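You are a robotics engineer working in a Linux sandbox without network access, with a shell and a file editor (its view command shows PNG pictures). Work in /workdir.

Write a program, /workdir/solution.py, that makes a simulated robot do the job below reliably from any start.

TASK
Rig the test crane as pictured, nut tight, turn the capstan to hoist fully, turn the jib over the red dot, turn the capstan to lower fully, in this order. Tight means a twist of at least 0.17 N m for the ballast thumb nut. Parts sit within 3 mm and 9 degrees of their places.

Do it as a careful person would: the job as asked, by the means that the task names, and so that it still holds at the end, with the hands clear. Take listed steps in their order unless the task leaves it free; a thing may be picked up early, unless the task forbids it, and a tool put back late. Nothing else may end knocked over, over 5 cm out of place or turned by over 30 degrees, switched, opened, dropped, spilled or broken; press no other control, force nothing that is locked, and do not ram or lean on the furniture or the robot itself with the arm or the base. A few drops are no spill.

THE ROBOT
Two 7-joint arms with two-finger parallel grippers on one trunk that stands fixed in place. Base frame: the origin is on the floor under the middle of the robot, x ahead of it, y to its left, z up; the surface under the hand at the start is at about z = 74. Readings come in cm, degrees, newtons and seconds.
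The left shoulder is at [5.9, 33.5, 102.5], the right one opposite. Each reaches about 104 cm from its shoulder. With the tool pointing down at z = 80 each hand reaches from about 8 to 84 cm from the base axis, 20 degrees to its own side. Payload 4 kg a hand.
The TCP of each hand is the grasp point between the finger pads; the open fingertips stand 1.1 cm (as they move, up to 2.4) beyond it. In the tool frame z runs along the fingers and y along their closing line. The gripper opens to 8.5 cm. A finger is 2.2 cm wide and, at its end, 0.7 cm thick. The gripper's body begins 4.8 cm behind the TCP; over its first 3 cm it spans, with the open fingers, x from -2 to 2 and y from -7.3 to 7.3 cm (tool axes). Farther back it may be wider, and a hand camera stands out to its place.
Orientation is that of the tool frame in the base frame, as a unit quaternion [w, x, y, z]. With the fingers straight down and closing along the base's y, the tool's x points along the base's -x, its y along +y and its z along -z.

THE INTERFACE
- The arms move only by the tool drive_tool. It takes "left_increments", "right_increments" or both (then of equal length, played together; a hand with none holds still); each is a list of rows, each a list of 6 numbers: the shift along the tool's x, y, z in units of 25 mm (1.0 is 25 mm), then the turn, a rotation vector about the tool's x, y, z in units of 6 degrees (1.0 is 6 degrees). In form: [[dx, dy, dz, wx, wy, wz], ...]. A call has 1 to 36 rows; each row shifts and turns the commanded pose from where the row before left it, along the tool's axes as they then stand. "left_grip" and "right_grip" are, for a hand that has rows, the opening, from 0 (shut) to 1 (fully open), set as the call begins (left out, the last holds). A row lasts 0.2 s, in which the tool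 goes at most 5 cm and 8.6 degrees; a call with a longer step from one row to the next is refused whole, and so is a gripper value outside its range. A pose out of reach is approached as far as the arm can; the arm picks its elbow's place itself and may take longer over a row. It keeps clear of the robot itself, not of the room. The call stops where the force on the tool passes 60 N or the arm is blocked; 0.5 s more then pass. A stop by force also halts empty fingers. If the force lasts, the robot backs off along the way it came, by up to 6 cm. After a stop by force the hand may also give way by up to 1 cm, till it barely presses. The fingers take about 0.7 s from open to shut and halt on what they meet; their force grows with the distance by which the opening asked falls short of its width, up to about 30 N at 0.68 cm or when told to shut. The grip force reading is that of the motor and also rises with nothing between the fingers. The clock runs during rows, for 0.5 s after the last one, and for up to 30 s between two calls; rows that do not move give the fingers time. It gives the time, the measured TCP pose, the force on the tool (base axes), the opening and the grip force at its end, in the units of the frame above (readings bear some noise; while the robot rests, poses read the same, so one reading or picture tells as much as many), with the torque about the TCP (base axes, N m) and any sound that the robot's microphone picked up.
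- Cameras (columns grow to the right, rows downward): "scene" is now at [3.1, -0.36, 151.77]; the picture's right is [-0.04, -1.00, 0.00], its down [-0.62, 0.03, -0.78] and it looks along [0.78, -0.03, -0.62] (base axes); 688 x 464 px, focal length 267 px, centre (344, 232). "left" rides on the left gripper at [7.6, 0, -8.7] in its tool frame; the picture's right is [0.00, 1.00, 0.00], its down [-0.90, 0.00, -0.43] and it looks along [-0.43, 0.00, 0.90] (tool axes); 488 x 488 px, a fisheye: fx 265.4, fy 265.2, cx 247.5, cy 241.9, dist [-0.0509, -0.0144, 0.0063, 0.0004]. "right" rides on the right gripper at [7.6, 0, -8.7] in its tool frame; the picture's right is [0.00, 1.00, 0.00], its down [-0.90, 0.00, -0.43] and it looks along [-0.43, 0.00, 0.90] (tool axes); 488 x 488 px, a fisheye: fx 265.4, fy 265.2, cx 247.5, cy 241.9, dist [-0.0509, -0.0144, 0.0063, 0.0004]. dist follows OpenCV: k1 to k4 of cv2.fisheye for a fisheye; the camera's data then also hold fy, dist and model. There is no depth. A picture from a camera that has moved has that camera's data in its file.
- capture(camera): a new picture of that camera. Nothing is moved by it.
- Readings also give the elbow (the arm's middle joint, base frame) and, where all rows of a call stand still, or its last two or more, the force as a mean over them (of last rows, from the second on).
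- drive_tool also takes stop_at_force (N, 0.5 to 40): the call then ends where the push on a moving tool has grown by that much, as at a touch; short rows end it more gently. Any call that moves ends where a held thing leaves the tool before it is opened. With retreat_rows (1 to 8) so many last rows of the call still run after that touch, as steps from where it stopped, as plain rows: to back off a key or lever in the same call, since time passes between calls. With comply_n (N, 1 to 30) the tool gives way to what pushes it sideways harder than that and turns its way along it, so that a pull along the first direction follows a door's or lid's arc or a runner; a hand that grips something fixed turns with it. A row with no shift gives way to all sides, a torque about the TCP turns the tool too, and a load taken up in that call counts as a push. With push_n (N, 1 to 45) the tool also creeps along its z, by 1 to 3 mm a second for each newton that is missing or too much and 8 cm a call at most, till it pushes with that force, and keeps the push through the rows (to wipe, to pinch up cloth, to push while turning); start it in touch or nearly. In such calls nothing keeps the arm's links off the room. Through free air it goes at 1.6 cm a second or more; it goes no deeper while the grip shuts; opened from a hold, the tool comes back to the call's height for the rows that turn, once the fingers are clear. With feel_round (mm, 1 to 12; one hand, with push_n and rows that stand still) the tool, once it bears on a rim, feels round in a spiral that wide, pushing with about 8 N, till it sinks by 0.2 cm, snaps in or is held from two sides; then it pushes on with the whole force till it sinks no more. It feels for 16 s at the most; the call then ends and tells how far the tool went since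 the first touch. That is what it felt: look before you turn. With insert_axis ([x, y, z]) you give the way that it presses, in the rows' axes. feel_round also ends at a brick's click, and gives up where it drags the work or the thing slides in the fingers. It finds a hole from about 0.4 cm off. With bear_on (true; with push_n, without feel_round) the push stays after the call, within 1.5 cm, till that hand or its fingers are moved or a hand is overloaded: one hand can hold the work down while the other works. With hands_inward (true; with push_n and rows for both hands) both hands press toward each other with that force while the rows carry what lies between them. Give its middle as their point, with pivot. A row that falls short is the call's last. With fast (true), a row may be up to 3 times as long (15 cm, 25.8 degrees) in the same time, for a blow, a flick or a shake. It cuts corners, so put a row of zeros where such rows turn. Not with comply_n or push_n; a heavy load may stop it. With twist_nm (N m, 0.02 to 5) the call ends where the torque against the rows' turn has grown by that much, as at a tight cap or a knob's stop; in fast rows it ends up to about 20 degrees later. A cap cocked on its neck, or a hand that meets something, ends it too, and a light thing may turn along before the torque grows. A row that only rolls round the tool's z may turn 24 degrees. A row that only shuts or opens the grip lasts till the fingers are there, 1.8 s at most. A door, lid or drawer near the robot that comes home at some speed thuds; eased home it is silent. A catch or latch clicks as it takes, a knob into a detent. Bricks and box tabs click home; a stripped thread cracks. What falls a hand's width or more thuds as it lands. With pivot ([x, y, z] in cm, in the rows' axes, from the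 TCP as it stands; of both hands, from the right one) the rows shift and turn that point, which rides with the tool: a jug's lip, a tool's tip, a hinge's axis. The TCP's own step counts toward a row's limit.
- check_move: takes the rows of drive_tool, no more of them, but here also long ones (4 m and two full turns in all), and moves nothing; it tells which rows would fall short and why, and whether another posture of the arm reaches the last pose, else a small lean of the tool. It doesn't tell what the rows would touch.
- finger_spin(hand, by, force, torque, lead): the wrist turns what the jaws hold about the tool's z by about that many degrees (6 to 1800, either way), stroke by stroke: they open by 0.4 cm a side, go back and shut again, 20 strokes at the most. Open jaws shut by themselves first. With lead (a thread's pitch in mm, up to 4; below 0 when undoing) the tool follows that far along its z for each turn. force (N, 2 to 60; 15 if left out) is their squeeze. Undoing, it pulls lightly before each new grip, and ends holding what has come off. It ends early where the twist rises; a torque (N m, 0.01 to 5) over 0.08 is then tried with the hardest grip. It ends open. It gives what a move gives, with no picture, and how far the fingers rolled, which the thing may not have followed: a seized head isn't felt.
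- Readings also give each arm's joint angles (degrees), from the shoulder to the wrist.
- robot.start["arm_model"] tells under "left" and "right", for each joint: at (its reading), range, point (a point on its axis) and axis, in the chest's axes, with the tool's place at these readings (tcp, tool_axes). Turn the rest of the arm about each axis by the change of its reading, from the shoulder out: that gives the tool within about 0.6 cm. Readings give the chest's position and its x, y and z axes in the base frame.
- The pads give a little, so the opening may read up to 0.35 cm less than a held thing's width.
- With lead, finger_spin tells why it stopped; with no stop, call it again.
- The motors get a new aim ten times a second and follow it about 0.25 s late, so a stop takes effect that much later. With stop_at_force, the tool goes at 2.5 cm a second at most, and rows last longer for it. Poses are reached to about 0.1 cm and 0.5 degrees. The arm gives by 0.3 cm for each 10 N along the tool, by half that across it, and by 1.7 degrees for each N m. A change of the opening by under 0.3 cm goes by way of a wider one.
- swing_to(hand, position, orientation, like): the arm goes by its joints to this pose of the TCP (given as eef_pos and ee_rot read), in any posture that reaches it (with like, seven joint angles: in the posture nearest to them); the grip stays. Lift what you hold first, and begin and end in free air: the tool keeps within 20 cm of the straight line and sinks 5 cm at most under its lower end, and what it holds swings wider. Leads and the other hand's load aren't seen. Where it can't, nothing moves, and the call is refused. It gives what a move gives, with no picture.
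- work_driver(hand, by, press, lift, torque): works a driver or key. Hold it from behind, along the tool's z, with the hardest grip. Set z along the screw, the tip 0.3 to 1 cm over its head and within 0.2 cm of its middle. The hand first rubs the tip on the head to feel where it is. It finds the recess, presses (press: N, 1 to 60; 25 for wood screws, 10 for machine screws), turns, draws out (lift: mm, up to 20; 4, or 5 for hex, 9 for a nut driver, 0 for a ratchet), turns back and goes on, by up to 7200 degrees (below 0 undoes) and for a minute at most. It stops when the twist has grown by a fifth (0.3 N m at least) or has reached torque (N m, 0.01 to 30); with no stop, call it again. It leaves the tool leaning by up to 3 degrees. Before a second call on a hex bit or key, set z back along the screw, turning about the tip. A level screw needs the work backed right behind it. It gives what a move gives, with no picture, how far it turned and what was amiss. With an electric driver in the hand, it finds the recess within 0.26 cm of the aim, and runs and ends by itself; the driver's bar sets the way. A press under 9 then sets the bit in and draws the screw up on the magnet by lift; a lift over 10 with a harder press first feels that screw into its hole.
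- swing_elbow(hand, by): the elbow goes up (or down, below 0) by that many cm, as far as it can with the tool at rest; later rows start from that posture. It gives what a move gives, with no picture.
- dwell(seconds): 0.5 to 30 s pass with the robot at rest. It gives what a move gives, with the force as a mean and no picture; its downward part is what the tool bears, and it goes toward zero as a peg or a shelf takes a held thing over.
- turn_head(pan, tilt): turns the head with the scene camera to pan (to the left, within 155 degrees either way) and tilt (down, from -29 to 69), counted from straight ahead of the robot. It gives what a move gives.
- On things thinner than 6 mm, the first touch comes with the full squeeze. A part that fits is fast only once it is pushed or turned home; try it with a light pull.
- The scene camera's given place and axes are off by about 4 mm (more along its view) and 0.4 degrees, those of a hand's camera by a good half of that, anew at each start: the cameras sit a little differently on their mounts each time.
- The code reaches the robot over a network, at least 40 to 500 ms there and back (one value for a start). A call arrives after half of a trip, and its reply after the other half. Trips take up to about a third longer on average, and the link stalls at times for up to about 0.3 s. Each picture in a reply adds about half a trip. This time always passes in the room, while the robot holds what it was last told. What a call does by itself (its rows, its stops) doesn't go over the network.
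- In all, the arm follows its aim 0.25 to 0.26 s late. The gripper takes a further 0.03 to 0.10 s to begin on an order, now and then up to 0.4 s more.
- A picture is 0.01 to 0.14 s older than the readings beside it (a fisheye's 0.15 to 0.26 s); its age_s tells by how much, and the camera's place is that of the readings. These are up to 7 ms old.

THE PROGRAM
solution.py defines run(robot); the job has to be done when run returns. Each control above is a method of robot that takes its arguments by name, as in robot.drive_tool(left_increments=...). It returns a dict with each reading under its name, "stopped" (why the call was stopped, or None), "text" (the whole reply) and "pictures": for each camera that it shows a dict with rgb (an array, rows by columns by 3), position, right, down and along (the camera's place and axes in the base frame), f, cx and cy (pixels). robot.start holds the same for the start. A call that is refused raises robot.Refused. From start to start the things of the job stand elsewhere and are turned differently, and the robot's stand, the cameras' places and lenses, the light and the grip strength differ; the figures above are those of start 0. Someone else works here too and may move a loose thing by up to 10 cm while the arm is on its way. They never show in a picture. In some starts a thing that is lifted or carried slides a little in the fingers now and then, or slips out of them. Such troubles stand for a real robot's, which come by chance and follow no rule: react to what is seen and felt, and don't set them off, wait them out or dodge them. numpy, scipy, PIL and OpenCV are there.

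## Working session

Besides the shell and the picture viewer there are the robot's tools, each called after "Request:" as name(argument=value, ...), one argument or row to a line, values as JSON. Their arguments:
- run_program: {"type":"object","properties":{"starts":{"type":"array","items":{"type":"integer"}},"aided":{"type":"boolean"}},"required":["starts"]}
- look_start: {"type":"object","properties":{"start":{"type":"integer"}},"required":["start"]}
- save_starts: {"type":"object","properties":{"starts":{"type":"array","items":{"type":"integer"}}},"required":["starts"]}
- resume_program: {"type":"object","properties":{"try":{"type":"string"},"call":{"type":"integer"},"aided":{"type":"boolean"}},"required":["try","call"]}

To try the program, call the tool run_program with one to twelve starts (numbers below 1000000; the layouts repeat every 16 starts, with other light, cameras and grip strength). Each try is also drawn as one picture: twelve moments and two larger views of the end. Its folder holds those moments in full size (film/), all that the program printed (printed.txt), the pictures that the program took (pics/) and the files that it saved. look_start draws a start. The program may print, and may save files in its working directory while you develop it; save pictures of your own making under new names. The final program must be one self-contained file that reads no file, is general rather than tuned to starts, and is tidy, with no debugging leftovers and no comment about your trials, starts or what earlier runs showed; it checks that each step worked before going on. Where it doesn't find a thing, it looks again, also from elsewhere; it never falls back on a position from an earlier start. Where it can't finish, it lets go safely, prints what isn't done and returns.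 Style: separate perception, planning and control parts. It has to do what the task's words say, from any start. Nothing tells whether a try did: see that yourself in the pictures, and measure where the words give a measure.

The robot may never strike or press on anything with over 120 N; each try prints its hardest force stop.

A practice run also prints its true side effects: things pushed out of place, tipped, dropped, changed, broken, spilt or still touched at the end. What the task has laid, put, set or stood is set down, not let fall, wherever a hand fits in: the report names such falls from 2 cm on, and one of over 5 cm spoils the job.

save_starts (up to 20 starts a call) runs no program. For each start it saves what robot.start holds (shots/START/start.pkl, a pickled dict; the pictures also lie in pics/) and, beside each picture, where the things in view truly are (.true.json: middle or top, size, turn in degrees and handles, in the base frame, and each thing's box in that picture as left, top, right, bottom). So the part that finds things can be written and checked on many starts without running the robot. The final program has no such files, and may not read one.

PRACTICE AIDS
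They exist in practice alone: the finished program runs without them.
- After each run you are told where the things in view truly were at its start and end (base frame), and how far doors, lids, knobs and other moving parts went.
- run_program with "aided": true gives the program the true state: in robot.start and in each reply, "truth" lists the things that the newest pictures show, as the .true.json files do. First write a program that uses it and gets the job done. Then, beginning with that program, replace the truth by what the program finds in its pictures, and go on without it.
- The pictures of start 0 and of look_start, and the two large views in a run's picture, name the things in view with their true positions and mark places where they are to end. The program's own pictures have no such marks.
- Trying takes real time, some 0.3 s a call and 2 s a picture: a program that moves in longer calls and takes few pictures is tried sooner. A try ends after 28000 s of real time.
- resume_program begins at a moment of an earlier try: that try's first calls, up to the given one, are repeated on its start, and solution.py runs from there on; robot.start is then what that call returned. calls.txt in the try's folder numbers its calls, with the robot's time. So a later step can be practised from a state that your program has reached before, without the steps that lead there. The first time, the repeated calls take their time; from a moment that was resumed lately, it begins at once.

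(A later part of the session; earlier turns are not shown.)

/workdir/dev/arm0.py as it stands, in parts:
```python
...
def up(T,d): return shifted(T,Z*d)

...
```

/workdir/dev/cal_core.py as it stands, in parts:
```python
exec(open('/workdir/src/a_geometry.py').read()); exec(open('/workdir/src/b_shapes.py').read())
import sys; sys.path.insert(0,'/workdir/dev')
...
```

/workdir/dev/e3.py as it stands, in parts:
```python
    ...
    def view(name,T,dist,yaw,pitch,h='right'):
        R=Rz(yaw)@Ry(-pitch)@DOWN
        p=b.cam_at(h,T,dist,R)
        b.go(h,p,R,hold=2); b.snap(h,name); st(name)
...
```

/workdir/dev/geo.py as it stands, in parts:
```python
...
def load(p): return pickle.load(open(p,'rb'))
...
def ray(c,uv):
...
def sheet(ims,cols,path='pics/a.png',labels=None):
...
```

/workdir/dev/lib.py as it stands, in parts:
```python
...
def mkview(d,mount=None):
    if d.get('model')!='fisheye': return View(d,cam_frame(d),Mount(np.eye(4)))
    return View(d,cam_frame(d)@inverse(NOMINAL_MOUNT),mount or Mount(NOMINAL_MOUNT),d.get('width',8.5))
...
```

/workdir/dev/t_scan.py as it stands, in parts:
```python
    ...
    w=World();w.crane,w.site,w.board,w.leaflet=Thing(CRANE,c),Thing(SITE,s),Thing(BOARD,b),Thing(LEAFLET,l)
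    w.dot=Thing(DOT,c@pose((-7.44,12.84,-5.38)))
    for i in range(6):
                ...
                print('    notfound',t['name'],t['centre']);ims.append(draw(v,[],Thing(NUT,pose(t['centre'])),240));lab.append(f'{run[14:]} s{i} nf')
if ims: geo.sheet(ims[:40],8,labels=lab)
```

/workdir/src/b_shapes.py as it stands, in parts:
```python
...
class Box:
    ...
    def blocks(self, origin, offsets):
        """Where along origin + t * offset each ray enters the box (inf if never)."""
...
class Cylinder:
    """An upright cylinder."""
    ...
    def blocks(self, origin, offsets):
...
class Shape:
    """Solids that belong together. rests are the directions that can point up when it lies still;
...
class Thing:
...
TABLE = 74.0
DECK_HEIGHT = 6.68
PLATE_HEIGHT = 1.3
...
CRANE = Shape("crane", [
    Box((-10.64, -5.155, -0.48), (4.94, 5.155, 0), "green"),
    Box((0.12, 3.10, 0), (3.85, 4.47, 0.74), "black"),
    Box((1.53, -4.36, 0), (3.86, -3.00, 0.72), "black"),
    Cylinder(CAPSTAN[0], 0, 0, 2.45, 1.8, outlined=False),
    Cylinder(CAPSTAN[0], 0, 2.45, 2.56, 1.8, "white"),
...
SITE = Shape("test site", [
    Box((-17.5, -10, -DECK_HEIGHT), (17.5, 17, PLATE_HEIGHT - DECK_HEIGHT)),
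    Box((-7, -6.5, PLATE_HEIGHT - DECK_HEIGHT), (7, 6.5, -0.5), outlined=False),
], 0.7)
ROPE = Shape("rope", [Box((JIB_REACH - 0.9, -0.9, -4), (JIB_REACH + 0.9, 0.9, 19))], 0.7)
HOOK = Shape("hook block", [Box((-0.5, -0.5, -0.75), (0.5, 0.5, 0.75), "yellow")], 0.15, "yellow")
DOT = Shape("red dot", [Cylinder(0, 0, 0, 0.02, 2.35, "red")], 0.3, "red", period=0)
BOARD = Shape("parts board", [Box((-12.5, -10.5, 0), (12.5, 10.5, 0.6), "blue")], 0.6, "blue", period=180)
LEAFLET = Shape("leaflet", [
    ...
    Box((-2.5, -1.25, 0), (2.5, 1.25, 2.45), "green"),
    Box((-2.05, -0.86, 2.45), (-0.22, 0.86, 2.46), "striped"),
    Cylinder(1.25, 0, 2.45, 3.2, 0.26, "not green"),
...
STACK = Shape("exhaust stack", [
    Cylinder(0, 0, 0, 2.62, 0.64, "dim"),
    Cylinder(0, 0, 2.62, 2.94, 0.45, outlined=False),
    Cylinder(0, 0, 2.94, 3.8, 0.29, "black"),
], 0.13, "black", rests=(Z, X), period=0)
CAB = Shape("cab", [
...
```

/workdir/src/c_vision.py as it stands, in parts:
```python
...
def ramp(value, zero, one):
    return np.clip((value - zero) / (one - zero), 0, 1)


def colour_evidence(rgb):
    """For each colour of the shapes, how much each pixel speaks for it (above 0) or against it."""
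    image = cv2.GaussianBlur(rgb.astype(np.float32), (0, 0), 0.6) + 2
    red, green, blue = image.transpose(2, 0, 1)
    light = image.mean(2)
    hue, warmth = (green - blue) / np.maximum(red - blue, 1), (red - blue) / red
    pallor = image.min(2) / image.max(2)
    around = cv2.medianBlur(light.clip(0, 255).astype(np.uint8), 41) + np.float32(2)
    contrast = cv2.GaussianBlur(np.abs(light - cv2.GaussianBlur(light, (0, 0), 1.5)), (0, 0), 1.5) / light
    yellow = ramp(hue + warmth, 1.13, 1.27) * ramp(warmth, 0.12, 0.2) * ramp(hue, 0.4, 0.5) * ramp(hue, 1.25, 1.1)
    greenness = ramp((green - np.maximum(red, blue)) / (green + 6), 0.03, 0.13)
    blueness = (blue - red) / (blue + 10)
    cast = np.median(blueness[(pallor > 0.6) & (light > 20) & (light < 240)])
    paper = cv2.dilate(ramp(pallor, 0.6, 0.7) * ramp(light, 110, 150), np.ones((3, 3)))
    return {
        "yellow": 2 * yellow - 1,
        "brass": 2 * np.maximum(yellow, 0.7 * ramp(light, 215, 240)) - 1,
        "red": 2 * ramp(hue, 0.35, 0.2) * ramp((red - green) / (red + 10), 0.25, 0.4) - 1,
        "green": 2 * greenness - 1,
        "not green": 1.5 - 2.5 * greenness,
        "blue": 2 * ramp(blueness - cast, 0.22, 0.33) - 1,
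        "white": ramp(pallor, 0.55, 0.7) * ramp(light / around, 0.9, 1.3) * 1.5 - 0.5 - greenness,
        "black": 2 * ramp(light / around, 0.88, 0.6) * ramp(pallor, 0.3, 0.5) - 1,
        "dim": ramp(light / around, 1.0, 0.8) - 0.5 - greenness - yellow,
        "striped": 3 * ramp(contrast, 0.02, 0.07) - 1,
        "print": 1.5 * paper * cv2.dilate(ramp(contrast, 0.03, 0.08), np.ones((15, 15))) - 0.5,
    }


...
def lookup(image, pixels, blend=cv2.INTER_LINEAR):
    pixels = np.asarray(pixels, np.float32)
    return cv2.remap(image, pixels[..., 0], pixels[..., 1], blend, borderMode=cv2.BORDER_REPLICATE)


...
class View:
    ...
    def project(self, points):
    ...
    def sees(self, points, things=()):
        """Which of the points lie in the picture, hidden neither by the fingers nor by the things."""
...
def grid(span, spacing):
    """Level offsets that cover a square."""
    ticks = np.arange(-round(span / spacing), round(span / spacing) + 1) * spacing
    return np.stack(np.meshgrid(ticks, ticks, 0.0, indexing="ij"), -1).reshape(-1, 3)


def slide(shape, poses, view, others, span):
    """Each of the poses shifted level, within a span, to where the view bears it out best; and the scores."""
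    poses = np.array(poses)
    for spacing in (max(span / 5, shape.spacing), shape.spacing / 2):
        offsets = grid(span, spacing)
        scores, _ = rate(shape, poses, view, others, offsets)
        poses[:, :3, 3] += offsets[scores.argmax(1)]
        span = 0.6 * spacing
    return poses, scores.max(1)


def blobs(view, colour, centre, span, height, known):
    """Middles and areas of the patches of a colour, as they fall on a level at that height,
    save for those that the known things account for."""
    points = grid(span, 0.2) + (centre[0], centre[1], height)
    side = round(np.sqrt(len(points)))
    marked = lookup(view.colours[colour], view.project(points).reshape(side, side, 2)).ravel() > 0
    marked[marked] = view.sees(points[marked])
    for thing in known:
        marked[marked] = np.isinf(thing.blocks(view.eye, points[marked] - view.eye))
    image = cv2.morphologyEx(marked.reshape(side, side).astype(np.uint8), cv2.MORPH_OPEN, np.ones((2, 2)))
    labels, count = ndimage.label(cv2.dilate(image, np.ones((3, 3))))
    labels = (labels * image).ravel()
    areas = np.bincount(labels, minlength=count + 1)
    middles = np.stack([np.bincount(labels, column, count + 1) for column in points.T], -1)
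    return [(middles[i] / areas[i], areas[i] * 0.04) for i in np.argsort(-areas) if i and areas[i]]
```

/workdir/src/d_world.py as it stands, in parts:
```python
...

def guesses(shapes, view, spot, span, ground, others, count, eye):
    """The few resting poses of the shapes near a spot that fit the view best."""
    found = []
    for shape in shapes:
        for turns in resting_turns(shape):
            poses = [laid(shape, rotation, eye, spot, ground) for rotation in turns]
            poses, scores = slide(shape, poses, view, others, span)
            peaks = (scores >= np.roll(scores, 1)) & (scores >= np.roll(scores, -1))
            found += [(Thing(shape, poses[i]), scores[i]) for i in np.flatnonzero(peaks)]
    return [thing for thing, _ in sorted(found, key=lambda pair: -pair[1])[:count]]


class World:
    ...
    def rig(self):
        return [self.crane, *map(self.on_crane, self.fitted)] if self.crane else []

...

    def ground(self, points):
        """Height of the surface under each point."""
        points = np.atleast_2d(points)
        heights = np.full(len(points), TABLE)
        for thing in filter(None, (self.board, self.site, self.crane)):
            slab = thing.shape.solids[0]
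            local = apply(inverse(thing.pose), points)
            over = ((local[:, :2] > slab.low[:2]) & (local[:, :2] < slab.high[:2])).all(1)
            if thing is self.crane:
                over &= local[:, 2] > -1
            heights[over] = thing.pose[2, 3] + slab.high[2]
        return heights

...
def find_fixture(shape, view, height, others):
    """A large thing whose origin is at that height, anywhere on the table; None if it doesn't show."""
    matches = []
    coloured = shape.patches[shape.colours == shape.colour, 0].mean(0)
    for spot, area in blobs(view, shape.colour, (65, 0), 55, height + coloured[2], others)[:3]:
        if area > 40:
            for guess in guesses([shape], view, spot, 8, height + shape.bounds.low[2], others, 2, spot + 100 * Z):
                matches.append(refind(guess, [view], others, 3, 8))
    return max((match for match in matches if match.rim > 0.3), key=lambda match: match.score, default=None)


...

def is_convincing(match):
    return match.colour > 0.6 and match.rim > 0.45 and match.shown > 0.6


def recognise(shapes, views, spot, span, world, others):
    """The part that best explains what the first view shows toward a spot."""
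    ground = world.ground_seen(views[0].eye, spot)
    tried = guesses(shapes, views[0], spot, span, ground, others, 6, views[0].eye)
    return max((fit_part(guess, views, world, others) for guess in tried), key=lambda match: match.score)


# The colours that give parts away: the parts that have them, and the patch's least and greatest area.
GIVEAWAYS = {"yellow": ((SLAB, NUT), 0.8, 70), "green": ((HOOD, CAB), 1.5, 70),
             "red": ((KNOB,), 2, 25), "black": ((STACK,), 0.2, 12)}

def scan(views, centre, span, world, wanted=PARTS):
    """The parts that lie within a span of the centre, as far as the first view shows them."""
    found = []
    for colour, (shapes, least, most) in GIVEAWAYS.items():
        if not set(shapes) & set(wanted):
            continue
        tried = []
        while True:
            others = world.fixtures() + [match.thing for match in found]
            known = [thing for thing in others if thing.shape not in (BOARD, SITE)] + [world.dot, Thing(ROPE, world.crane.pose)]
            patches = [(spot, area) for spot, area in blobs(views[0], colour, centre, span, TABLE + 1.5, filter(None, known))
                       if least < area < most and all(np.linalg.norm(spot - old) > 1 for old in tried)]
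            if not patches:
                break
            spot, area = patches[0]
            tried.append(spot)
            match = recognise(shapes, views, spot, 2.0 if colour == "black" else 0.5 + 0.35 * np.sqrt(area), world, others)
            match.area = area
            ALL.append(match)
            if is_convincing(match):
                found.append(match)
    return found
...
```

```bash
cd /workdir; python3 - <<'E'
s=open('src/c_vision.py').read()
a=s.index("def blobs(")
s=s[:a]+'''def blobs(view, colour, centre, span, height, known, apart=False):
    """Middles and areas of the patches of a colour, as they fall on a level at that height, without what
    the known things account for. With apart, patches that touch a known thing are left out whole."""
    points = grid(span, 0.2) + (centre[0], centre[1], height)
    square = (round(np.sqrt(len(points))),) * 2
    marked = lookup(view.colours[colour], view.project(points).reshape(*square, 2)).ravel() > 0
    free = marked.copy()
    free[free] = view.sees(points[free])
    for thing in known:
        free[free] = np.isinf(thing.blocks(view.eye, points[free] - view.eye))
    if apart:
        labels = ndimage.label(marked.reshape(square))[0].ravel()
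        free &= ~np.isin(labels, labels[marked & ~free])
    image = ndimage.binary_opening(free.reshape(square), np.ones((2, 2)))
    labels = (ndimage.label(ndimage.binary_dilation(image, np.ones((3, 3))))[0] * image).ravel()
    counts = np.bincount(labels)
    sums = np.stack([np.bincount(labels, column) for column in points.T], -1)
    return [(sums[i] / counts[i], counts[i] * 0.04) for i in np.argsort(-counts) if i and counts[i]]
'''
open('src/c_vision.py','w').write(s)
s=open('src/d_world.py').read()
s=s.replace('''    def ground(self, points):''','''    def clutter(self, colour):
        """What could be taken for a part of that colour; not the plain surfaces that one may lie on."""
        upper = Thing(CRANE if colour == "green" else WORKS, self.crane.pose)
        known = [upper, Thing(ROPE, self.crane.pose), Thing(TRACKS, self.site.pose), self.dot, self.leaflet]
        return [*filter(None, known), *self.rig()[1:]]

    def ground(self, points):''')
s=s.replace('''            known = [thing for thing in others if thing.shape not in (BOARD, SITE)] + [world.dot, Thing(ROPE, world.crane.pose)]
            patches = [(spot, area) for spot, area in blobs(views[0], colour, centre, span, TABLE + 1.5, filter(None, known))
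                       if least''','''            known = world.clutter(colour) + [match.thing for match in found]
            patches = blobs(views[0], colour, centre, span, TABLE + 1.5, known, apart=colour == "black")
            patches = [(spot, area) for spot, area in patches
                       if least''')
s=s.replace("key=lambda match: match.score)\n\n\n# The colours","key=merit)\n\n\n# The colours").replace("def is_convincing",'''def merit(match):
    """A match's score; where the pictures leave a doubt, a part is taken to stand the right way up."""
    return match.score + 0.05 * abs(match.score) * (match.thing.tilt < 30)


def is_convincing''')
open('src/d_world.py','w').write(s)
s=open('src/b_shapes.py').read()
s=s.replace('''ROPE = Shape(''','''WORKS = Shape("what stands on the deck", CRANE.solids[1:], 2.0)
TRACKS = Shape("tracks", [Box((-7, -6.5, PLATE_HEIGHT - DECK_HEIGHT), (7, 6.5, -0.5))], 2.0)
ROPE = Shape(''')
open('src/b_shapes.py','w').write(s)
E
export OMP_NUM_THREADS=1 OPENBLAS_NUM_THREADS=1; python3 dev/t_cal.py | cut -c1-170; sed -i "s#geo.sheet(ims\[:40\],8,labels=lab)#geo.sheet(ims[:24],8,'pics/%s.png'%sys.argv[2],labels=lab)#" dev/t_scan.py; (python3 dev/t_scan.py 7,10,11,13 a > /tmp/o1 &  python3 dev/t_scan.py 4,8,9 b > /tmp/o2; wait); cat /tmp/o1 /tmp/o2 | grep -v " ok " ; cat /tmp/o1 /tmp/o2 | grep -c " ok "; cat /tmp/o1 /tmp/o2 | grep " ok  stack"
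```

```text
runs/007_start10 crane [ 62.39 -17.56  80.79] -90.25 [0.99 0.8 ] [62.5, -17.5, 80.7] [-0.01 -0.04  0.33 -0.07 -0.19  0.32]
   site [ 0.08 -0.1   0.04  0.04  0.01  0.07] 0.82
   board [65.92 14.31 73.92] 0.17 0.73 [ 0.06 -0.04  0.02 -0.14  0.    0.33] [ 0.26  0.11 -0.37  0.02 -0.01  0.1 ] leaf [ 0.3  0.5  0.1 -0.   0.   1.2] 0.85
runs/007_start11 crane [ 62.55 -27.44  80.67] -90.63 [1.   0.82] [62.5, -27.5, 80.7] [-0.21 -0.03  0.16 -0.36 -0.04  0.65]
   site [ 0.09 -0.09  0.    0.06  0.05  0.07] 0.85
   board [66.02  4.41 73.82] 0.31 0.82 [-0.05 -0.06  0.04 -0.08 -0.08  0.51] [ 0.11  0.17  0.05  0.03 -0.2  -0.11] leaf [-0.8  0.   0.1 -0.   0.   0.8] 0.84
runs/007_start13 crane [ 62.27 -12.6   80.46] -91.25 [0.99 0.78] [62.5, -12.5, 80.7] [-0.23 -0.01  0.23 -0.13  0.16  1.  ]
   site [ 0.05 -0.05 -0.06  0.03  0.05  0.19] 0.84
   board [66.05 19.2  73.9 ] 0.23 0.73 [ 0.16 -0.01  0.23 -0.02  0.    0.55] [ 0.08  0.09 -0.03  0.24 -0.05 -0.34] leaf [-0.9 -1.2  0.  -0.   0.   0.1] 0.82
runs/007_start4 crane [ 57.39 -22.58  80.36] -90.32 [1.  0.8] [57.5, -22.5, 80.7] [-0.07  0.33  0.39 -0.01 -0.28  0.05]
   site [ 0.07 -0.1   0.02  0.07  0.05  0.06] 0.85
   board [60.89  9.36 73.89] 0.31 0.69 [ 0.03 -0.08  0.38 -0.08 -0.02  0.34] [ 0.07  0.21 -0.16 -0.07 -0.34 -0.2 ] leaf [-0.4  0.4  0.1 -0.   0.   0.1] 0.84
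runs/007_start7 crane [ 62.54 -12.35  80.77] -89.8 [0.99 0.77] [62.5, -12.5, 80.7] [-0.03  0.02  0.21 -0.48 -0.23 -0.41]
   site [ 0.11 -0.09  0.07 -0.06  0.    0.14] 0.84
   board [66.34 19.53 73.79] -0.15 0.85 [ 0.06 -0.02 -0.1  -0.05  0.02 -0.23] [-0.16 -0.03  0.03  0.1  -0.45 -0.04] leaf [ 0.7 -1.9  0.   0.   0.   0.5] 0.85
runs/007_start8 crane [ 57.5  -12.36  80.52] -90.45 [0.99 0.78] [57.5, -12.5, 80.7] [-0.01  0.16  0.1  -0.27 -0.12  0.62]
   site [ 0.1  -0.08  0.   -0.01  0.06  0.1 ] 0.86
   board [61.13 19.56 73.88] 0.07 0.67 [-0.01 -0.02  0.25 -0.08 -0.06  0.27] [ 0.15  0.08 -0.27  0.51 -0.04 -0.21] leaf [-0.7 -0.5  0.1 -0.  -0.  -0.8] 0.84
runs/007_start9 crane [ 57.38 -17.5   80.25] -90.54 [0.99 0.76] [57.5, -17.5, 80.7] [-0.01 -0.05  0.69 -0.07  0.17  0.4 ]
   site [ 0.08 -0.1  -0.    0.04  0.    0.18] 0.83
   board [60.62 14.46 73.89] 0.4 0.73 [-0.16 -0.07  0.37 -0.02 -0.03  0.27] [-0.16  0.17  0.46  0.05 -0.16 -0.4 ] leaf [-0.9 -0.7  0.   0.   0.   0.6] 0.76
runs/007_start10 0 9.2s 12 tried
    POSE  slab [26.84  0.97  0.82  0.99 18.64] [ -0.03  -0.5   -0.42 -18.97   0.24] 19
    rej  hood [5.83 0.76 0.82 0.21 4.08] [74.9 32.7 76.6] 
    rej stack [0.87 0.   0.5  1.   0.72] [67.7 25.5 75. ] 
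runs/007_start10 1 6.7s 11 tried
    rej stack [2.3  0.   0.59 1.   2.  ] [67.7  3.3 75.2] 
    rej stack [2.05 0.47 0.58 1.   1.28] [60.6  3.5 76.2] 
    rej stack [0.94 0.23 0.41 1.   1.04] [50.5 14.2 74.6] 
    MISSED stack [1.66 0.48 0.57 1.   0.88] [-0.13 -0.25  0.02  0.52  0.  ] 0
    rej stack [1.74 0.42 0.46 1.   0.32] [56.1  3.2 74.7] 
    notfound exhaust stack [42.9, 4.8, 75.9]
runs/007_start10 2 7.3s 11 tried
    rej stack [0.89 0.21 0.42 1.   3.44] [67.4  3.  74.7] 
runs/007_start10 3 4.3s 5 tried
    rej stack [1.17 0.98 0.44 0.57 7.8 ] [72.8 -0.3 74.7] 
    rej stack [1.1  0.55 0.48 1.   1.36] [82.7 -6.1 74.6] 
runs/007_start10 4 9.2s 11 tried
    rej stack [0.27 0.34 0.47 1.   0.56] [68.2 25.4 76.1] 
runs/007_start10 5 12.3s 12 tried
    rej b nut [-0.01  0.53  0.47  0.91  1.  ] [77.3 33.2 75.4] 
    POSE  knob [9.88 1.   0.91 1.   3.24] [ -0.2   -0.21  -0.25 -18.09   0.  ] 21
    FALSE stack [1.62 0.81 0.45 1.   3.52] [87.3 18.3 74.6] 
    rej stack [0.26 0.1  0.43 1.   0.64] [67.3 25.4 74.8] 
runs/007_start11 0 7.6s 7 tried
    rej stack [0.48 0.03 0.42 1.   0.92] [67.  15.6 74.9] 
runs/007_start11 1 8.2s 12 tried
    POSE  knob [10.38  0.95  0.84  0.96  9.88] [ -0.16  -0.23  -0.3  -14.97   0.  ] 15
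    FALSE stack [2.55 0.98 0.53 1.   0.76] [61.8 -6.5 75. ] 
runs/007_start11 2 8.0s 12 tried
    rej  hood [4.66 0.79 0.44 0.41 6.96] [ 61.6 -19.3  76.5] 
    FALSE stack [1.9  0.74 0.78 0.66 2.32] [80.2 10.5 74.6] 
    FALSE stack [1.81 0.96 0.75 0.68 1.76] [ 83.7 -24.4  74.6] 
    rej stack [1.2  0.41 0.48 1.   1.08] [66.8 -6.9 76.3] 
    notfound exhaust stack [64.2, -7.4, 75.9]
runs/007_start11 3 4.0s 6 tried
    FALSE  slab [10.28  0.99  0.55  1.    2.  ] [66.8  2.3 77.5] 
    rej stack [-0.01  0.53  0.43  1.    0.64] [67.8 20.7 75.1] 
    rej stack [0.04 0.   0.79 0.51 0.24] [86.7 10.3 74.7] 
runs/007_start11 4 7.9s 14 tried
    MISSED  slab [4.5  0.74 0.38 1.   1.56] [-0.15  0.1   2.06 92.73 45.7 ] 0
    FALSE stack [2.72 0.98 0.68 1.   2.04] [69.5 20.5 75.6] 
    FALSE stack [1.49 1.   0.58 0.98 0.44] [69.3 19.9 75.8] 
    rej stack [0.09 0.29 0.45 1.   0.32] [68.1 15.6 76.3] 
    FALSE stack [0.95 0.98 0.58 0.89 0.32] [69.3 19.8 75.8] 
runs/007_start11 5 7.6s 9 tried
    POSE  knob [9.85 1.   0.88 0.99 8.24] [ -0.16  -0.02  -0.31 -14.96   0.  ] 15
    FALSE stack [1.44 0.85 0.48 1.   1.72] [88.  10.8 74.7] 
    rej stack [0.74 0.   0.91 0.04 0.96] [81.2  1.4 74.6] 
    rej stack [0.05 0.12 0.42 1.   0.6 ] [67.3 15.5 74.8] 
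    rej stack [0.33 0.   0.84 0.05 0.56] [67.8 22.2 74.5] 
runs/007_start13 0 7.6s 8 tried
    rej stack [0.58 0.07 0.44 1.   0.56] [66.9 30.3 74.9] 
runs/007_start13 1 6.7s 13 tried
    rej stack [1.93 0.48 0.5  0.97 2.76] [60.5  8.1 74.7] 
    FALSE stack [0.96 0.64 0.48 1.   0.92] [48.7 12.5 75.7] 
    rej stack [0.2  0.22 0.4  1.   0.92] [51.   9.4 74.6] 
    rej stack [-0.16  0.47  0.44  0.74  0.24] [55.8  4.7 74.6] 
    notfound ballast thumb nut [46.7, 17.3, 74.7]
    notfound crane cab [48.6, 10.6, 76.0]
runs/007_start13 2 5.3s 11 tried
    FALSE  knob [9.78 0.99 0.67 1.   2.72] [74.5 -4.2 76.6] 
runs/007_start13 3 5.0s 8 tried
    MISSED stack [1.13 0.95 0.42 1.   0.76] [ 0.03 -0.31 -0.09  0.03  0.  ] 0
runs/007_start13 4 9.0s 12 tried
    rej stack [0.84 0.02 0.58 1.   2.24] [86.1 24.9 75.8] 
    rej stack [0.23 0.02 0.52 1.   0.4 ] [66.5 30.4 76.3] 
runs/007_start13 5 6.6s 7 tried
    rej stack [0.94 0.78 0.42 1.   1.92] [87.2 25.  74.6] 
    rej stack [1.02 0.   0.42 1.   0.48] [55.5  9.9 75.1] 
runs/007_start7 0 7.9s 7 tried
    rej stack [1.47 0.   0.58 0.69 1.32] [67.1 30.6 74.6] 
runs/007_start7 1 8.6s 11 tried
    rej stack [2.   0.43 0.54 1.   1.36] [61.1  8.7 75.9] 
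    rej stack [1.7  0.49 0.47 1.   1.04] [58.1  8.4 74.7] 
runs/007_start7 2 12.0s 14 tried
    FALSE stack [1.13 0.62 0.46 1.   1.08] [67.2  8.2 76.2] 
runs/007_start7 3 4.7s 8 tried
runs/007_start7 4 6.1s 10 tried
    FALSE stack [1.49 0.76 0.54 1.   1.84] [87.8 27.1 74.7] 
    rej stack [0.28 0.2  0.5  1.   0.4 ] [68.6 30.7 75.9] 
runs/007_start7 5 8.3s 8 tried
    FALSE stack [1.63 0.62 0.55 1.   1.08] [87.6 27.2 74.6] 
runs/007_start4 0 7.2s 10 tried
    rej b nut [1.69 0.81 0.55 0.36 2.08] [66.4 10.4 75.2] 
    MISSED cab [9.83 0.8  0.7  0.41 6.88] [-0.11  0.06 -0.1   0.02  1.22] 0
runs/007_start4 1 11.9s 14 tried
    POSE  hood [23.19  0.86  0.83  1.   19.68] [-4.4000e-01 -1.0000e-02 -4.0000e-01  1.6793e+02 -1.7108e+02] 0
    rej  hood [3.69 0.83 0.97 0.14 3.08] [68.5 19.1 75.9] 
    rej stack [0.45 0.   0.75 0.67 0.92] [70.7 -5.3 74.6] 
    rej stack [1.41 0.34 0.43 1.   0.72] [51.4 -1.9 74.7] 
runs/007_start4 2 12.7s 17 tried
    FALSE  knob [8.57 0.98 0.53 1.   2.64] [ 70.  -14.7  75.9] 
    rej stack [0.5  0.   0.67 0.01 0.4 ] [77.  11.3 74.7] 
runs/007_start4 3 8.1s 11 tried
    FALSE stack [2.12 0.61 0.49 0.9  0.24] [62.9 -1.7 74.7] 
runs/007_start4 4 6.3s 8 tried
    MISSED cab [3.76 0.36 0.43 0.94 2.24] [-2.200e-01 -2.000e-02 -1.080e+00  3.500e+00 -9.299e+01] 0
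    FALSE stack [1.02 0.83 0.46 1.   9.6 ] [70.4 19.1 75.1] 
    rej stack [0.84 0.   0.97 0.01 0.64] [88.8 20.3 74.6] 
    rej stack [0.36 0.03 0.55 1.   0.32] [61.4 20.6 76.3] 
    rej stack [0.46 0.6  0.44 0.76 0.24] [82.1 21.3 74.7] 
    notfound crane cab [69.5, 19.2, 76.6]
runs/007_start4 5 11.8s 13 tried
    POSE  hood [25.42  0.87  0.73  1.   12.96] [-4.6000e-01 -4.0000e-02 -4.9000e-01  9.0040e+01 -1.7974e+02] 0
    rej stack [0.43 0.   0.9  0.01 0.32] [76.6  6.5 74.6] 
    MISSED stack [1.07 0.39 0.53 1.   0.24] [-0.18 -0.18 -0.11  0.06  0.  ] 0
runs/007_start8 0 6.1s 8 tried
    MISSED  slab [5.35 0.64 0.86 0.23 3.4 ] [-0.04  0.53 -0.1   0.03 -1.33] 0
    rej stack [0.55 0.   0.45 1.   0.56] [62.7 30.7 75. ] 
runs/007_start8 1 8.2s 9 tried
    rej  slab [2.11 0.75 0.89 0.08 1.6 ] [69.3 30.1 76. ] 
    rej stack [1.81 0.41 0.5  0.95 0.64] [57.3  8.4 74.7] 
runs/007_start8 2 9.5s 14 tried
    FALSE  knob [8.49 0.99 0.48 1.   2.2 ] [69.8 -4.9 76. ] 
    rej stack [0.55 0.22 0.44 0.79 0.4 ] [69.5  5.2 74.6] 
runs/007_start8 3 3.2s 5 tried
runs/007_start8 4 4.8s 7 tried
    rej stack [ 1.64  0.    0.42  0.84 10.52] [96.8 25.8 74.6] 
    rej stack [0.85 0.5  0.47 1.   3.  ] [80.1 27.7 74.7] 
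    rej stack [0.34 0.22 0.48 1.   0.4 ] [63.4 30.8 76.3] 
runs/007_start8 5 6.4s 9 tried
    rej stack [-0.05  0.16  0.4   1.    0.6 ] [62.3 30.6 74.6] 
runs/007_start9 0 6.7s 7 tried
    POSE b nut [6.38 0.96 0.88 1.   4.56] [-0.46  0.05  0.04 17.49  0.  ] 0
runs/007_start9 1 10.1s 12 tried
    POSE  hood [21.91  0.88  0.6   1.   18.56] [-8.4000e-01  4.0000e-02 -5.7000e-01  9.0060e+01 -1.7884e+02] 0
    rej stack [0.43 0.97 0.41 0.9  7.4 ] [53.4  0.  74.6] 
    FALSE stack [1.84 0.99 0.54 1.   4.48] [47.1  4.4 73.9] 
    rej stack [-0.03  0.31  0.42  0.94  2.44] [69.5  0.1 74.6] 
    rej stack [1.86 0.39 0.49 1.   0.4 ] [52.6  3.4 75.2] 
    rej stack [1.93 0.38 0.57 1.   0.24] [61.5  3.3 74.7] 
    notfound crane cab [47.6, 4.4, 76.4]
runs/007_start9 2 13.5s 17 tried
    FALSE  knob [8.74 0.99 0.51 1.   2.52] [70.  -9.7 75.8] 
    rej stack [0.73 0.07 0.56 0.85 0.8 ] [74.8 21.4 74.7] 
runs/007_start9 3 3.9s 6 tried
    FALSE stack [1.87 0.86 0.49 1.   9.04] [75.6 -5.5 74.7] 
    rej stack [0.98 0.92 0.42 1.   6.92] [69.4  0.3 74.6] 
runs/007_start9 4 4.7s 8 tried
    rej stack [0.58 0.4  0.52 1.   1.32] [78.1 17.1 74.6] 
runs/007_start9 5 6.3s 8 tried
    rej stack [0.46 0.34 0.43 1.   3.16] [78.8 17.6 74.3] 
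    FALSE stack [1.09 1.   0.61 0.77 1.6 ] [72.4 40.8 74.6] 
142
    ok  stack [2.77 0.83 0.67 1.   4.84] [-0.02 -0.03 -0.02  0.06  0.  ] 0
    ok  stack [3.38 0.97 0.68 1.   3.08] [-0.01 -0.22 -0.12  0.04  0.  ] 0
    ok  stack [2.87 0.97 0.63 1.   1.8 ] [ 0.07 -0.15 -0.12  0.05  0.  ] 0
    ok  stack [2.68 0.96 0.59 1.   3.6 ] [ 0.15  0.1  -0.01  0.03  0.  ] 0
    ok  stack [1.75 0.95 0.46 1.   2.2 ] [ 0.22  0.05 -0.    0.04  0.  ] 0
    ok  stack [2.19 0.95 0.59 0.97 0.64] [ 0.21  0.06 -0.02  0.04  0.  ] 0
    ok  stack [3.49 0.94 0.73 1.   1.84] [-0.08 -0.08 -0.1   0.04  0.  ] 0
    ok  stack [3.26 0.96 0.67 1.   1.8 ] [-0.23 -0.15 -0.1   0.01  0.  ] 0
    ok  stack [4.86 0.95 0.88 1.   1.68] [ 0.19 -0.04 -0.13  0.03  0.  ] 0
    ok  stack [4.72 0.93 0.87 1.   3.72] [ 0.07  0.12 -0.13  0.09  0.  ] 0
    ok  stack [4.41 0.97 0.81 1.   2.48] [ 0.09  0.1  -0.12  0.1   0.  ] 0
    ok  stack [4.36 0.99 0.82 1.   3.08] [-0.09  0.04 -0.14  0.06  0.  ] 0
    ok  stack [4.13 0.89 0.81 1.   2.2 ] [-0.18  0.03 -0.12  0.03  0.  ] 0
    ok  stack [3.96 0.89 0.79 1.   2.52] [-0.44  0.03 -0.12  0.05  0.  ] 0
    ok  stack [4.26 0.95 0.8  1.   2.  ] [-0.35  0.15 -0.13  0.05  0.  ] 0
    ok  stack [2.83 0.94 0.61 1.   1.44] [-0.47 -0.02 -0.12  0.07  0.  ] 0
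    ok  stack [3.2  0.96 0.66 1.   2.64] [-0.37 -0.1  -0.13  0.07  0.  ] 0
    ok  stack [4.08 0.95 0.79 1.   3.08] [-0.4   0.04 -0.12  0.06  0.  ] 0
```

View /workdir/pics/a.png

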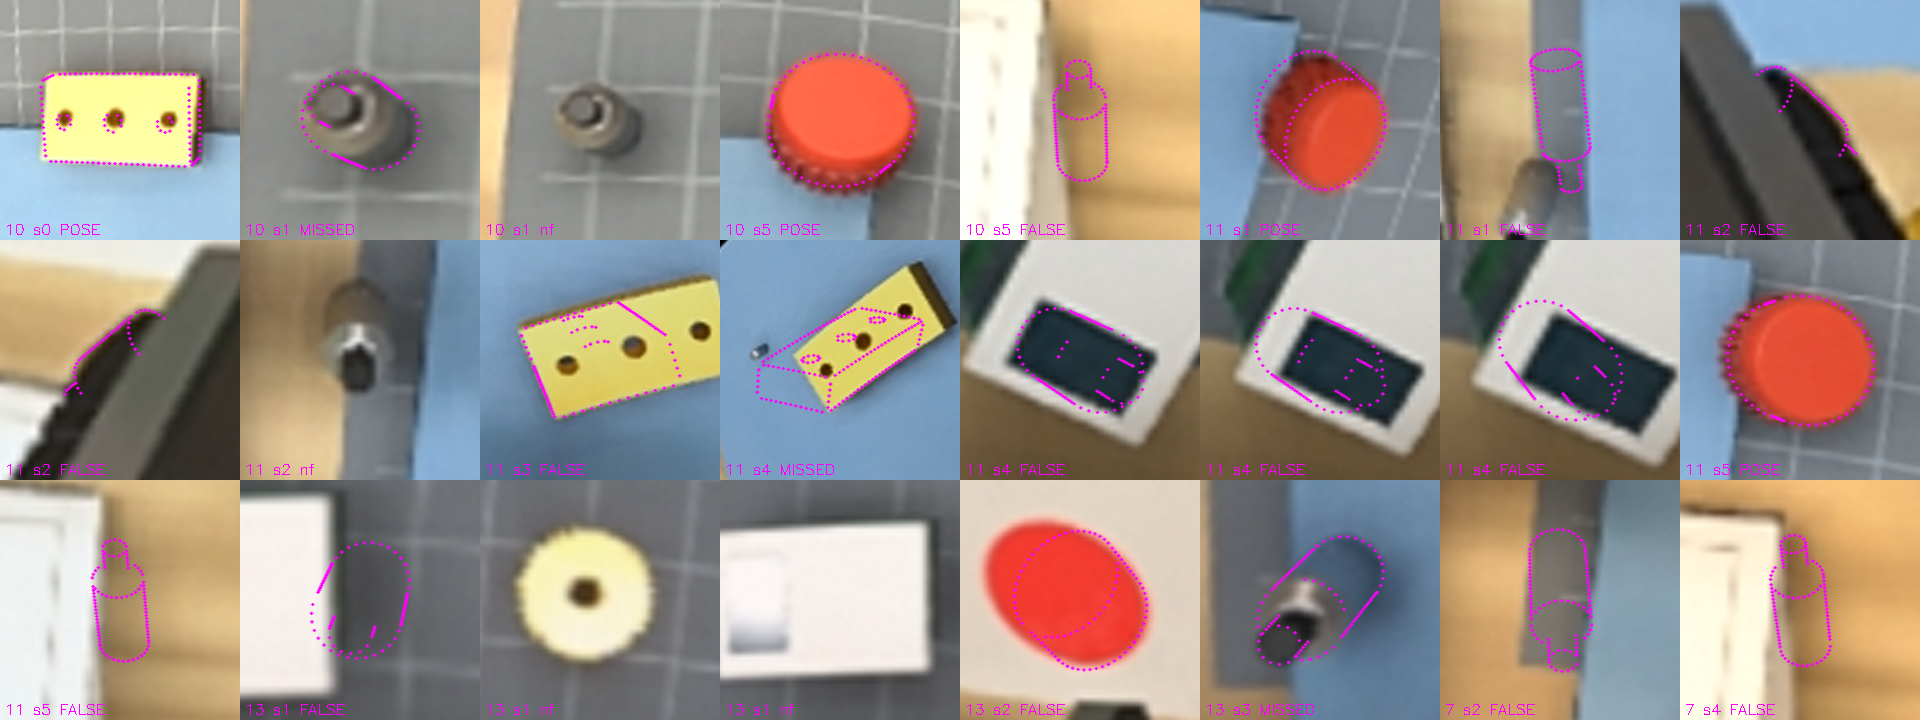

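View /workdir/pics/b.png

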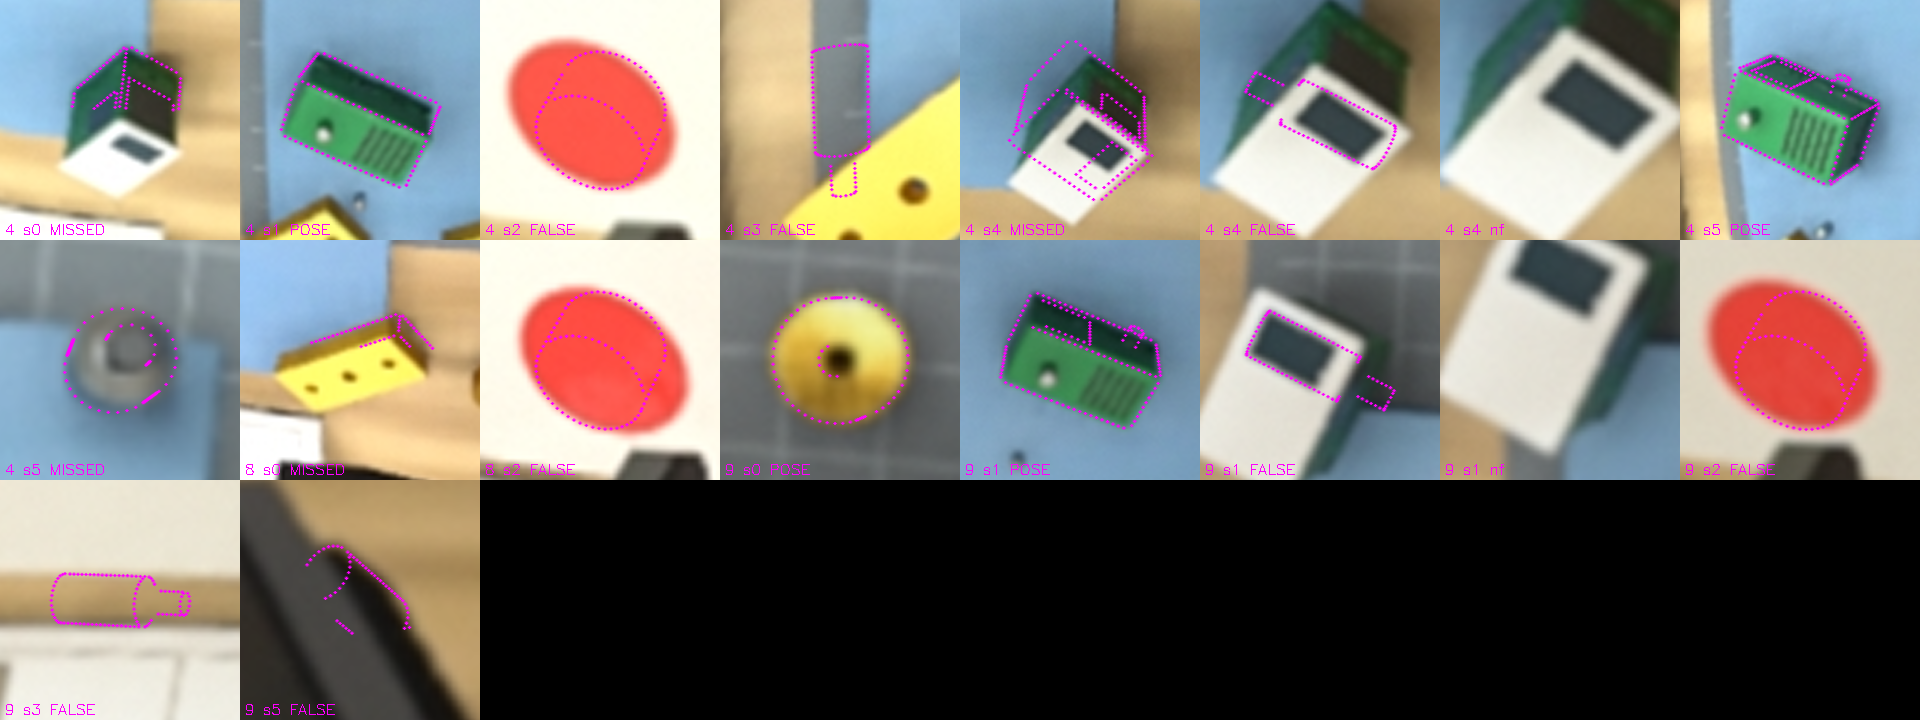

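```bash
cd /workdir; python3 - <<'E'
s=open('src/b_shapes.py').read()
s=s.replace('(-0.22, 0.86, 2.46), "striped")','(-0.22, 0.86, 2.46), "striped", outlined=False)').replace('Cylinder(0, 0, 2.94, 3.8, 0.29, "black"),\n], 0.13, "black"','Cylinder(0, 0, 2.94, 3.8, 0.29, "speck"),\n], 0.13, "speck"')
open('src/b_shapes.py','w').write(s)
s=open('src/c_vision.py').read()
s=s.replace('"striped": 3 * ramp(contrast, 0.02, 0.07) - 1','"striped": 3.5 * ramp(contrast, 0.01, 0.06) * ramp(light / around, 1.6, 1.2) - 0.3')
s=s.replace('''        "dim":''','''        "speck": 3 * ramp(light / filled, 0.8, 0.55) * ramp(pallor, 0.35, 0.55) - 1,
        "dim":''').replace('''    contrast =''','''    filled = cv2.morphologyEx(light, cv2.MORPH_CLOSE, cv2.getStructuringElement(cv2.MORPH_ELLIPSE, (17, 17)))
    contrast =''').replace(" * ramp(light / around, 1.6, 1.2)","")
s=s.replace("    points = grid(span, 0.2) +","    points = grid(span + 5, 0.2) +").replace('''    return [(sums[i] / counts[i], counts[i] * 0.04) for i in np.argsort(-counts) if i and counts[i]]''','''    found = [(sums[i] / counts[i], counts[i] * 0.04) for i in np.argsort(-counts) if i and counts[i]]
    return [(spot, area) for spot, area in found if np.abs(spot[:2] - centre[:2]).max() < span]''')
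open('src/c_vision.py','w').write(s)
s=open('src/d_world.py').read()
s=s.replace('"black": ((STACK,), 0.2, 12)','"speck": ((STACK,), 0.15, 7)').replace('apart=colour == "black"','apart=colour == "speck"').replace('spot, 2.0 if colour == "black" else 0.5 + 0.35 * np.sqrt(area), world','spot, world').replace("def recognise(shapes, views, spot, span, world","def recognise(shapes, views, spot, world").replace("guesses(shapes, views[0], spot, span, ground","guesses(shapes, views[0], spot, ground").replace("def guesses(shapes, view, spot, span, ground","def guesses(shapes, view, spot, ground").replace("slide(shape, poses, view, others, span)\n            peaks","slide(shape, poses, view, others, min(8, 0.85 * shape.radius))\n            peaks").replace("guesses([shape], view, spot, 8, height","guesses([shape], view, spot, height")
s=s.replace("match.colour > 0.6 and match.rim > 0.45 and match.shown > 0.6","match.colour > 0.6 and match.rim > (0.5 if match.thing.shape is STACK else 0.6) and match.shown > 0.75")
s=s.replace("self.dot, self.leaflet]","self.leaflet,\n                 self.dot and Thing(DOT_SURROUND, self.dot.pose)]")
open('src/d_world.py','w').write(s)
s=open('src/b_shapes.py').read()
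s=s.replace('BOARD = Shape(','DOT_SURROUND = Shape("red dot", [Cylinder(0, 0, 0, 0.02, 2.9)], 2.0)\nBOARD = Shape(')
open('src/b_shapes.py','w').write(s)
E
sed -i 's/w.dot=Thing(DOT,c@pose((-7.44,12.84,-5.38)))/w.dot=Thing(DOT,pose((c[0,3]+12.84,c[1,3]+7.44,75.3)))/' dev/t_scan.py
cat > dev/tmp.py <<'E'
exec(open('/workdir/dev/lib.py').read())
ims=[]
for f in ['007_start11/s2','011_start4/R0_over','011_start4/R0_hover','011_start4/R3_hover','011_start4/R4_hover','011_start4/R5_hover','011_start4/R6_hover','011_start4/R7_hover']:
    d=geo.load(f'runs/{f}.pkl');v=mkview(d);uv=np.stack(np.meshgrid(np.arange(488),np.arange(488)),-1).reshape(-1,2)
    r=geo.ray(d,uv);m=np.isfinite(v.fingers[0].blocks(v.eye,r)).reshape(488,488)
    im=np.clip((d['rgb']/255.)**.6*255,0,255).astype(np.uint8);im[m^ndimage.binary_erosion(m)]=(255,0,255);ims.append(im)
geo.sheet(ims,4,'pics/c.png')
E
export OMP_NUM_THREADS=1 OPENBLAS_NUM_THREADS=1; python3 dev/tmp.py;(python3 dev/t_scan.py 7,10,11,13 a > /tmp/o1 &  python3 dev/t_scan.py 4,8,9 b > /tmp/o2; wait); cat /tmp/o1 /tmp/o2 | grep -v " ok \|rej\|tried" ; cat /tmp/o1 /tmp/o2 | grep -c " ok "; cat /tmp/o1 /tmp/o2 | grep " ok  stack" | cut -c14-45 | paste - - -; grep -h tried /tmp/o1 | cut -d' ' -f3,4 | paste -s
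```

```text
    POSE  slab [26.84  0.97  0.82  0.99 18.64] [ -0.03  -0.5   -0.42 -18.97   0.24] 19
    MISSED cab [8.49 0.98 0.92 0.17 4.08] [-9.0e-02 -1.2e-01 -1.0e-02  1.8e+02 -5.3e-01] 0
    MISSED stack [1.51 0.49 0.55 1.   0.92] [-0.13 -0.24  0.    0.04  0.  ] 0
    notfound exhaust stack [42.9, 4.8, 75.9]
    FALSE stack [3.31 1.5  0.71 1.   0.6 ] [69.4 20.4 75.9] 
    POSE  knob [9.85 1.   0.88 0.99 8.24] [ -0.16  -0.02  -0.31 -14.96   0.  ] 15
    notfound ballast thumb nut [46.7, 17.3, 74.7]
    notfound crane cab [48.6, 10.6, 76.0]
    MISSED stack [1.54 1.43 0.42 1.   0.8 ] [ 0.03 -0.31 -0.09  0.03  0.  ] 0
    MISSED  slab [16.39  0.87  0.59  0.98 19.4 ] [-0.45 -0.12 -0.2  -5.61  0.03] 10
    notfound ballast slab [79.0, 29.1, 75.1]
    MISSED stack [2.2  1.47 0.46 1.   2.32] [ 0.22  0.04 -0.    0.03  0.  ] 0
    notfound exhaust stack [52.6, 20.5, 75.9]
    MISSED cab [22.04  0.98  0.57  1.   15.88] [ 0.25  0.04 -0.03  1.03  0.  ] 89
    notfound crane cab [64.5, 32.8, 75.3]
    MISSED cab [9.87 0.8  0.7  0.4  7.16] [-0.07  0.06 -0.12  0.02  1.1 ] 0
    MISSED cab [6.03 0.92 0.85 0.16 3.08] [-9.0000e-02 -2.6000e-01 -1.5000e-01  1.7913e+02 -1.7896e+02] 0
    MISSED  slab [2.27 0.66 0.97 0.09 1.6 ] [ 0.04  0.45 -0.13  0.01  2.49] 0
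    POSE b nut [6.38 0.96 0.89 1.   4.56] [-0.46  0.05  0.05 16.69  0.  ] 0
    POSE  hood [25.23  0.86  0.75  1.   18.56] [-9.000e-01  1.000e-02 -5.200e-01  9.005e+01  8.900e-01] 0
    FALSE stack [2.04 1.21 0.54 1.   5.68] [47.1  4.4 73.9] 
    notfound crane cab [47.6, 4.4, 76.4]
139
 [3.32 1.37 0.67 1.   1.08] [-0.	 [2.5  1.37 0.6  1.   0.56] [-0.	 [2.3  1.43 0.52 1.   1.6 ] [ 0.
 [3.87 1.43 0.68 1.   1.2 ] [-0.	 [3.33 1.45 0.63 1.   0.88] [ 0.	 [3.13 1.45 0.59 1.   2.24] [ 0.
 [3.9  1.42 0.73 1.   0.92] [-0.	 [3.73 1.43 0.67 1.   0.92] [-0.	 [5.37 1.42 0.88 1.   1.44] [ 0.
 [5.12 1.33 0.87 1.   1.44] [ 0.	 [4.85 1.42 0.81 1.   0.88] [ 0.	 [4.8  1.46 0.82 1.   1.  ] [-0.
 [4.55 1.27 0.81 1.   1.28] [-0.	 [4.39 1.28 0.79 1.   1.08] [-0.	 [4.69 1.36 0.8  1.   0.72] [-0.
 [3.27 1.4  0.61 1.   0.76] [-0.	 [3.63 1.42 0.66 1.   0.92] [-0.	 [4.52 1.4  0.79 1.   0.96] [-0.
10.1s 13	7.7s 12	6.7s 10	5.1s 6	8.6s 9	11.2s 12	5.8s 4	10.9s 15	5.9s 8	3.8s 8	5.1s 9	7.0s 9	6.0s 7	4.1s 8	3.1s 7	3.5s 7	6.5s 8	5.2s 5	7.6s 7	8.4s 12	10.2s 11	3.7s 6	4.8s 9	8.0s 8
```

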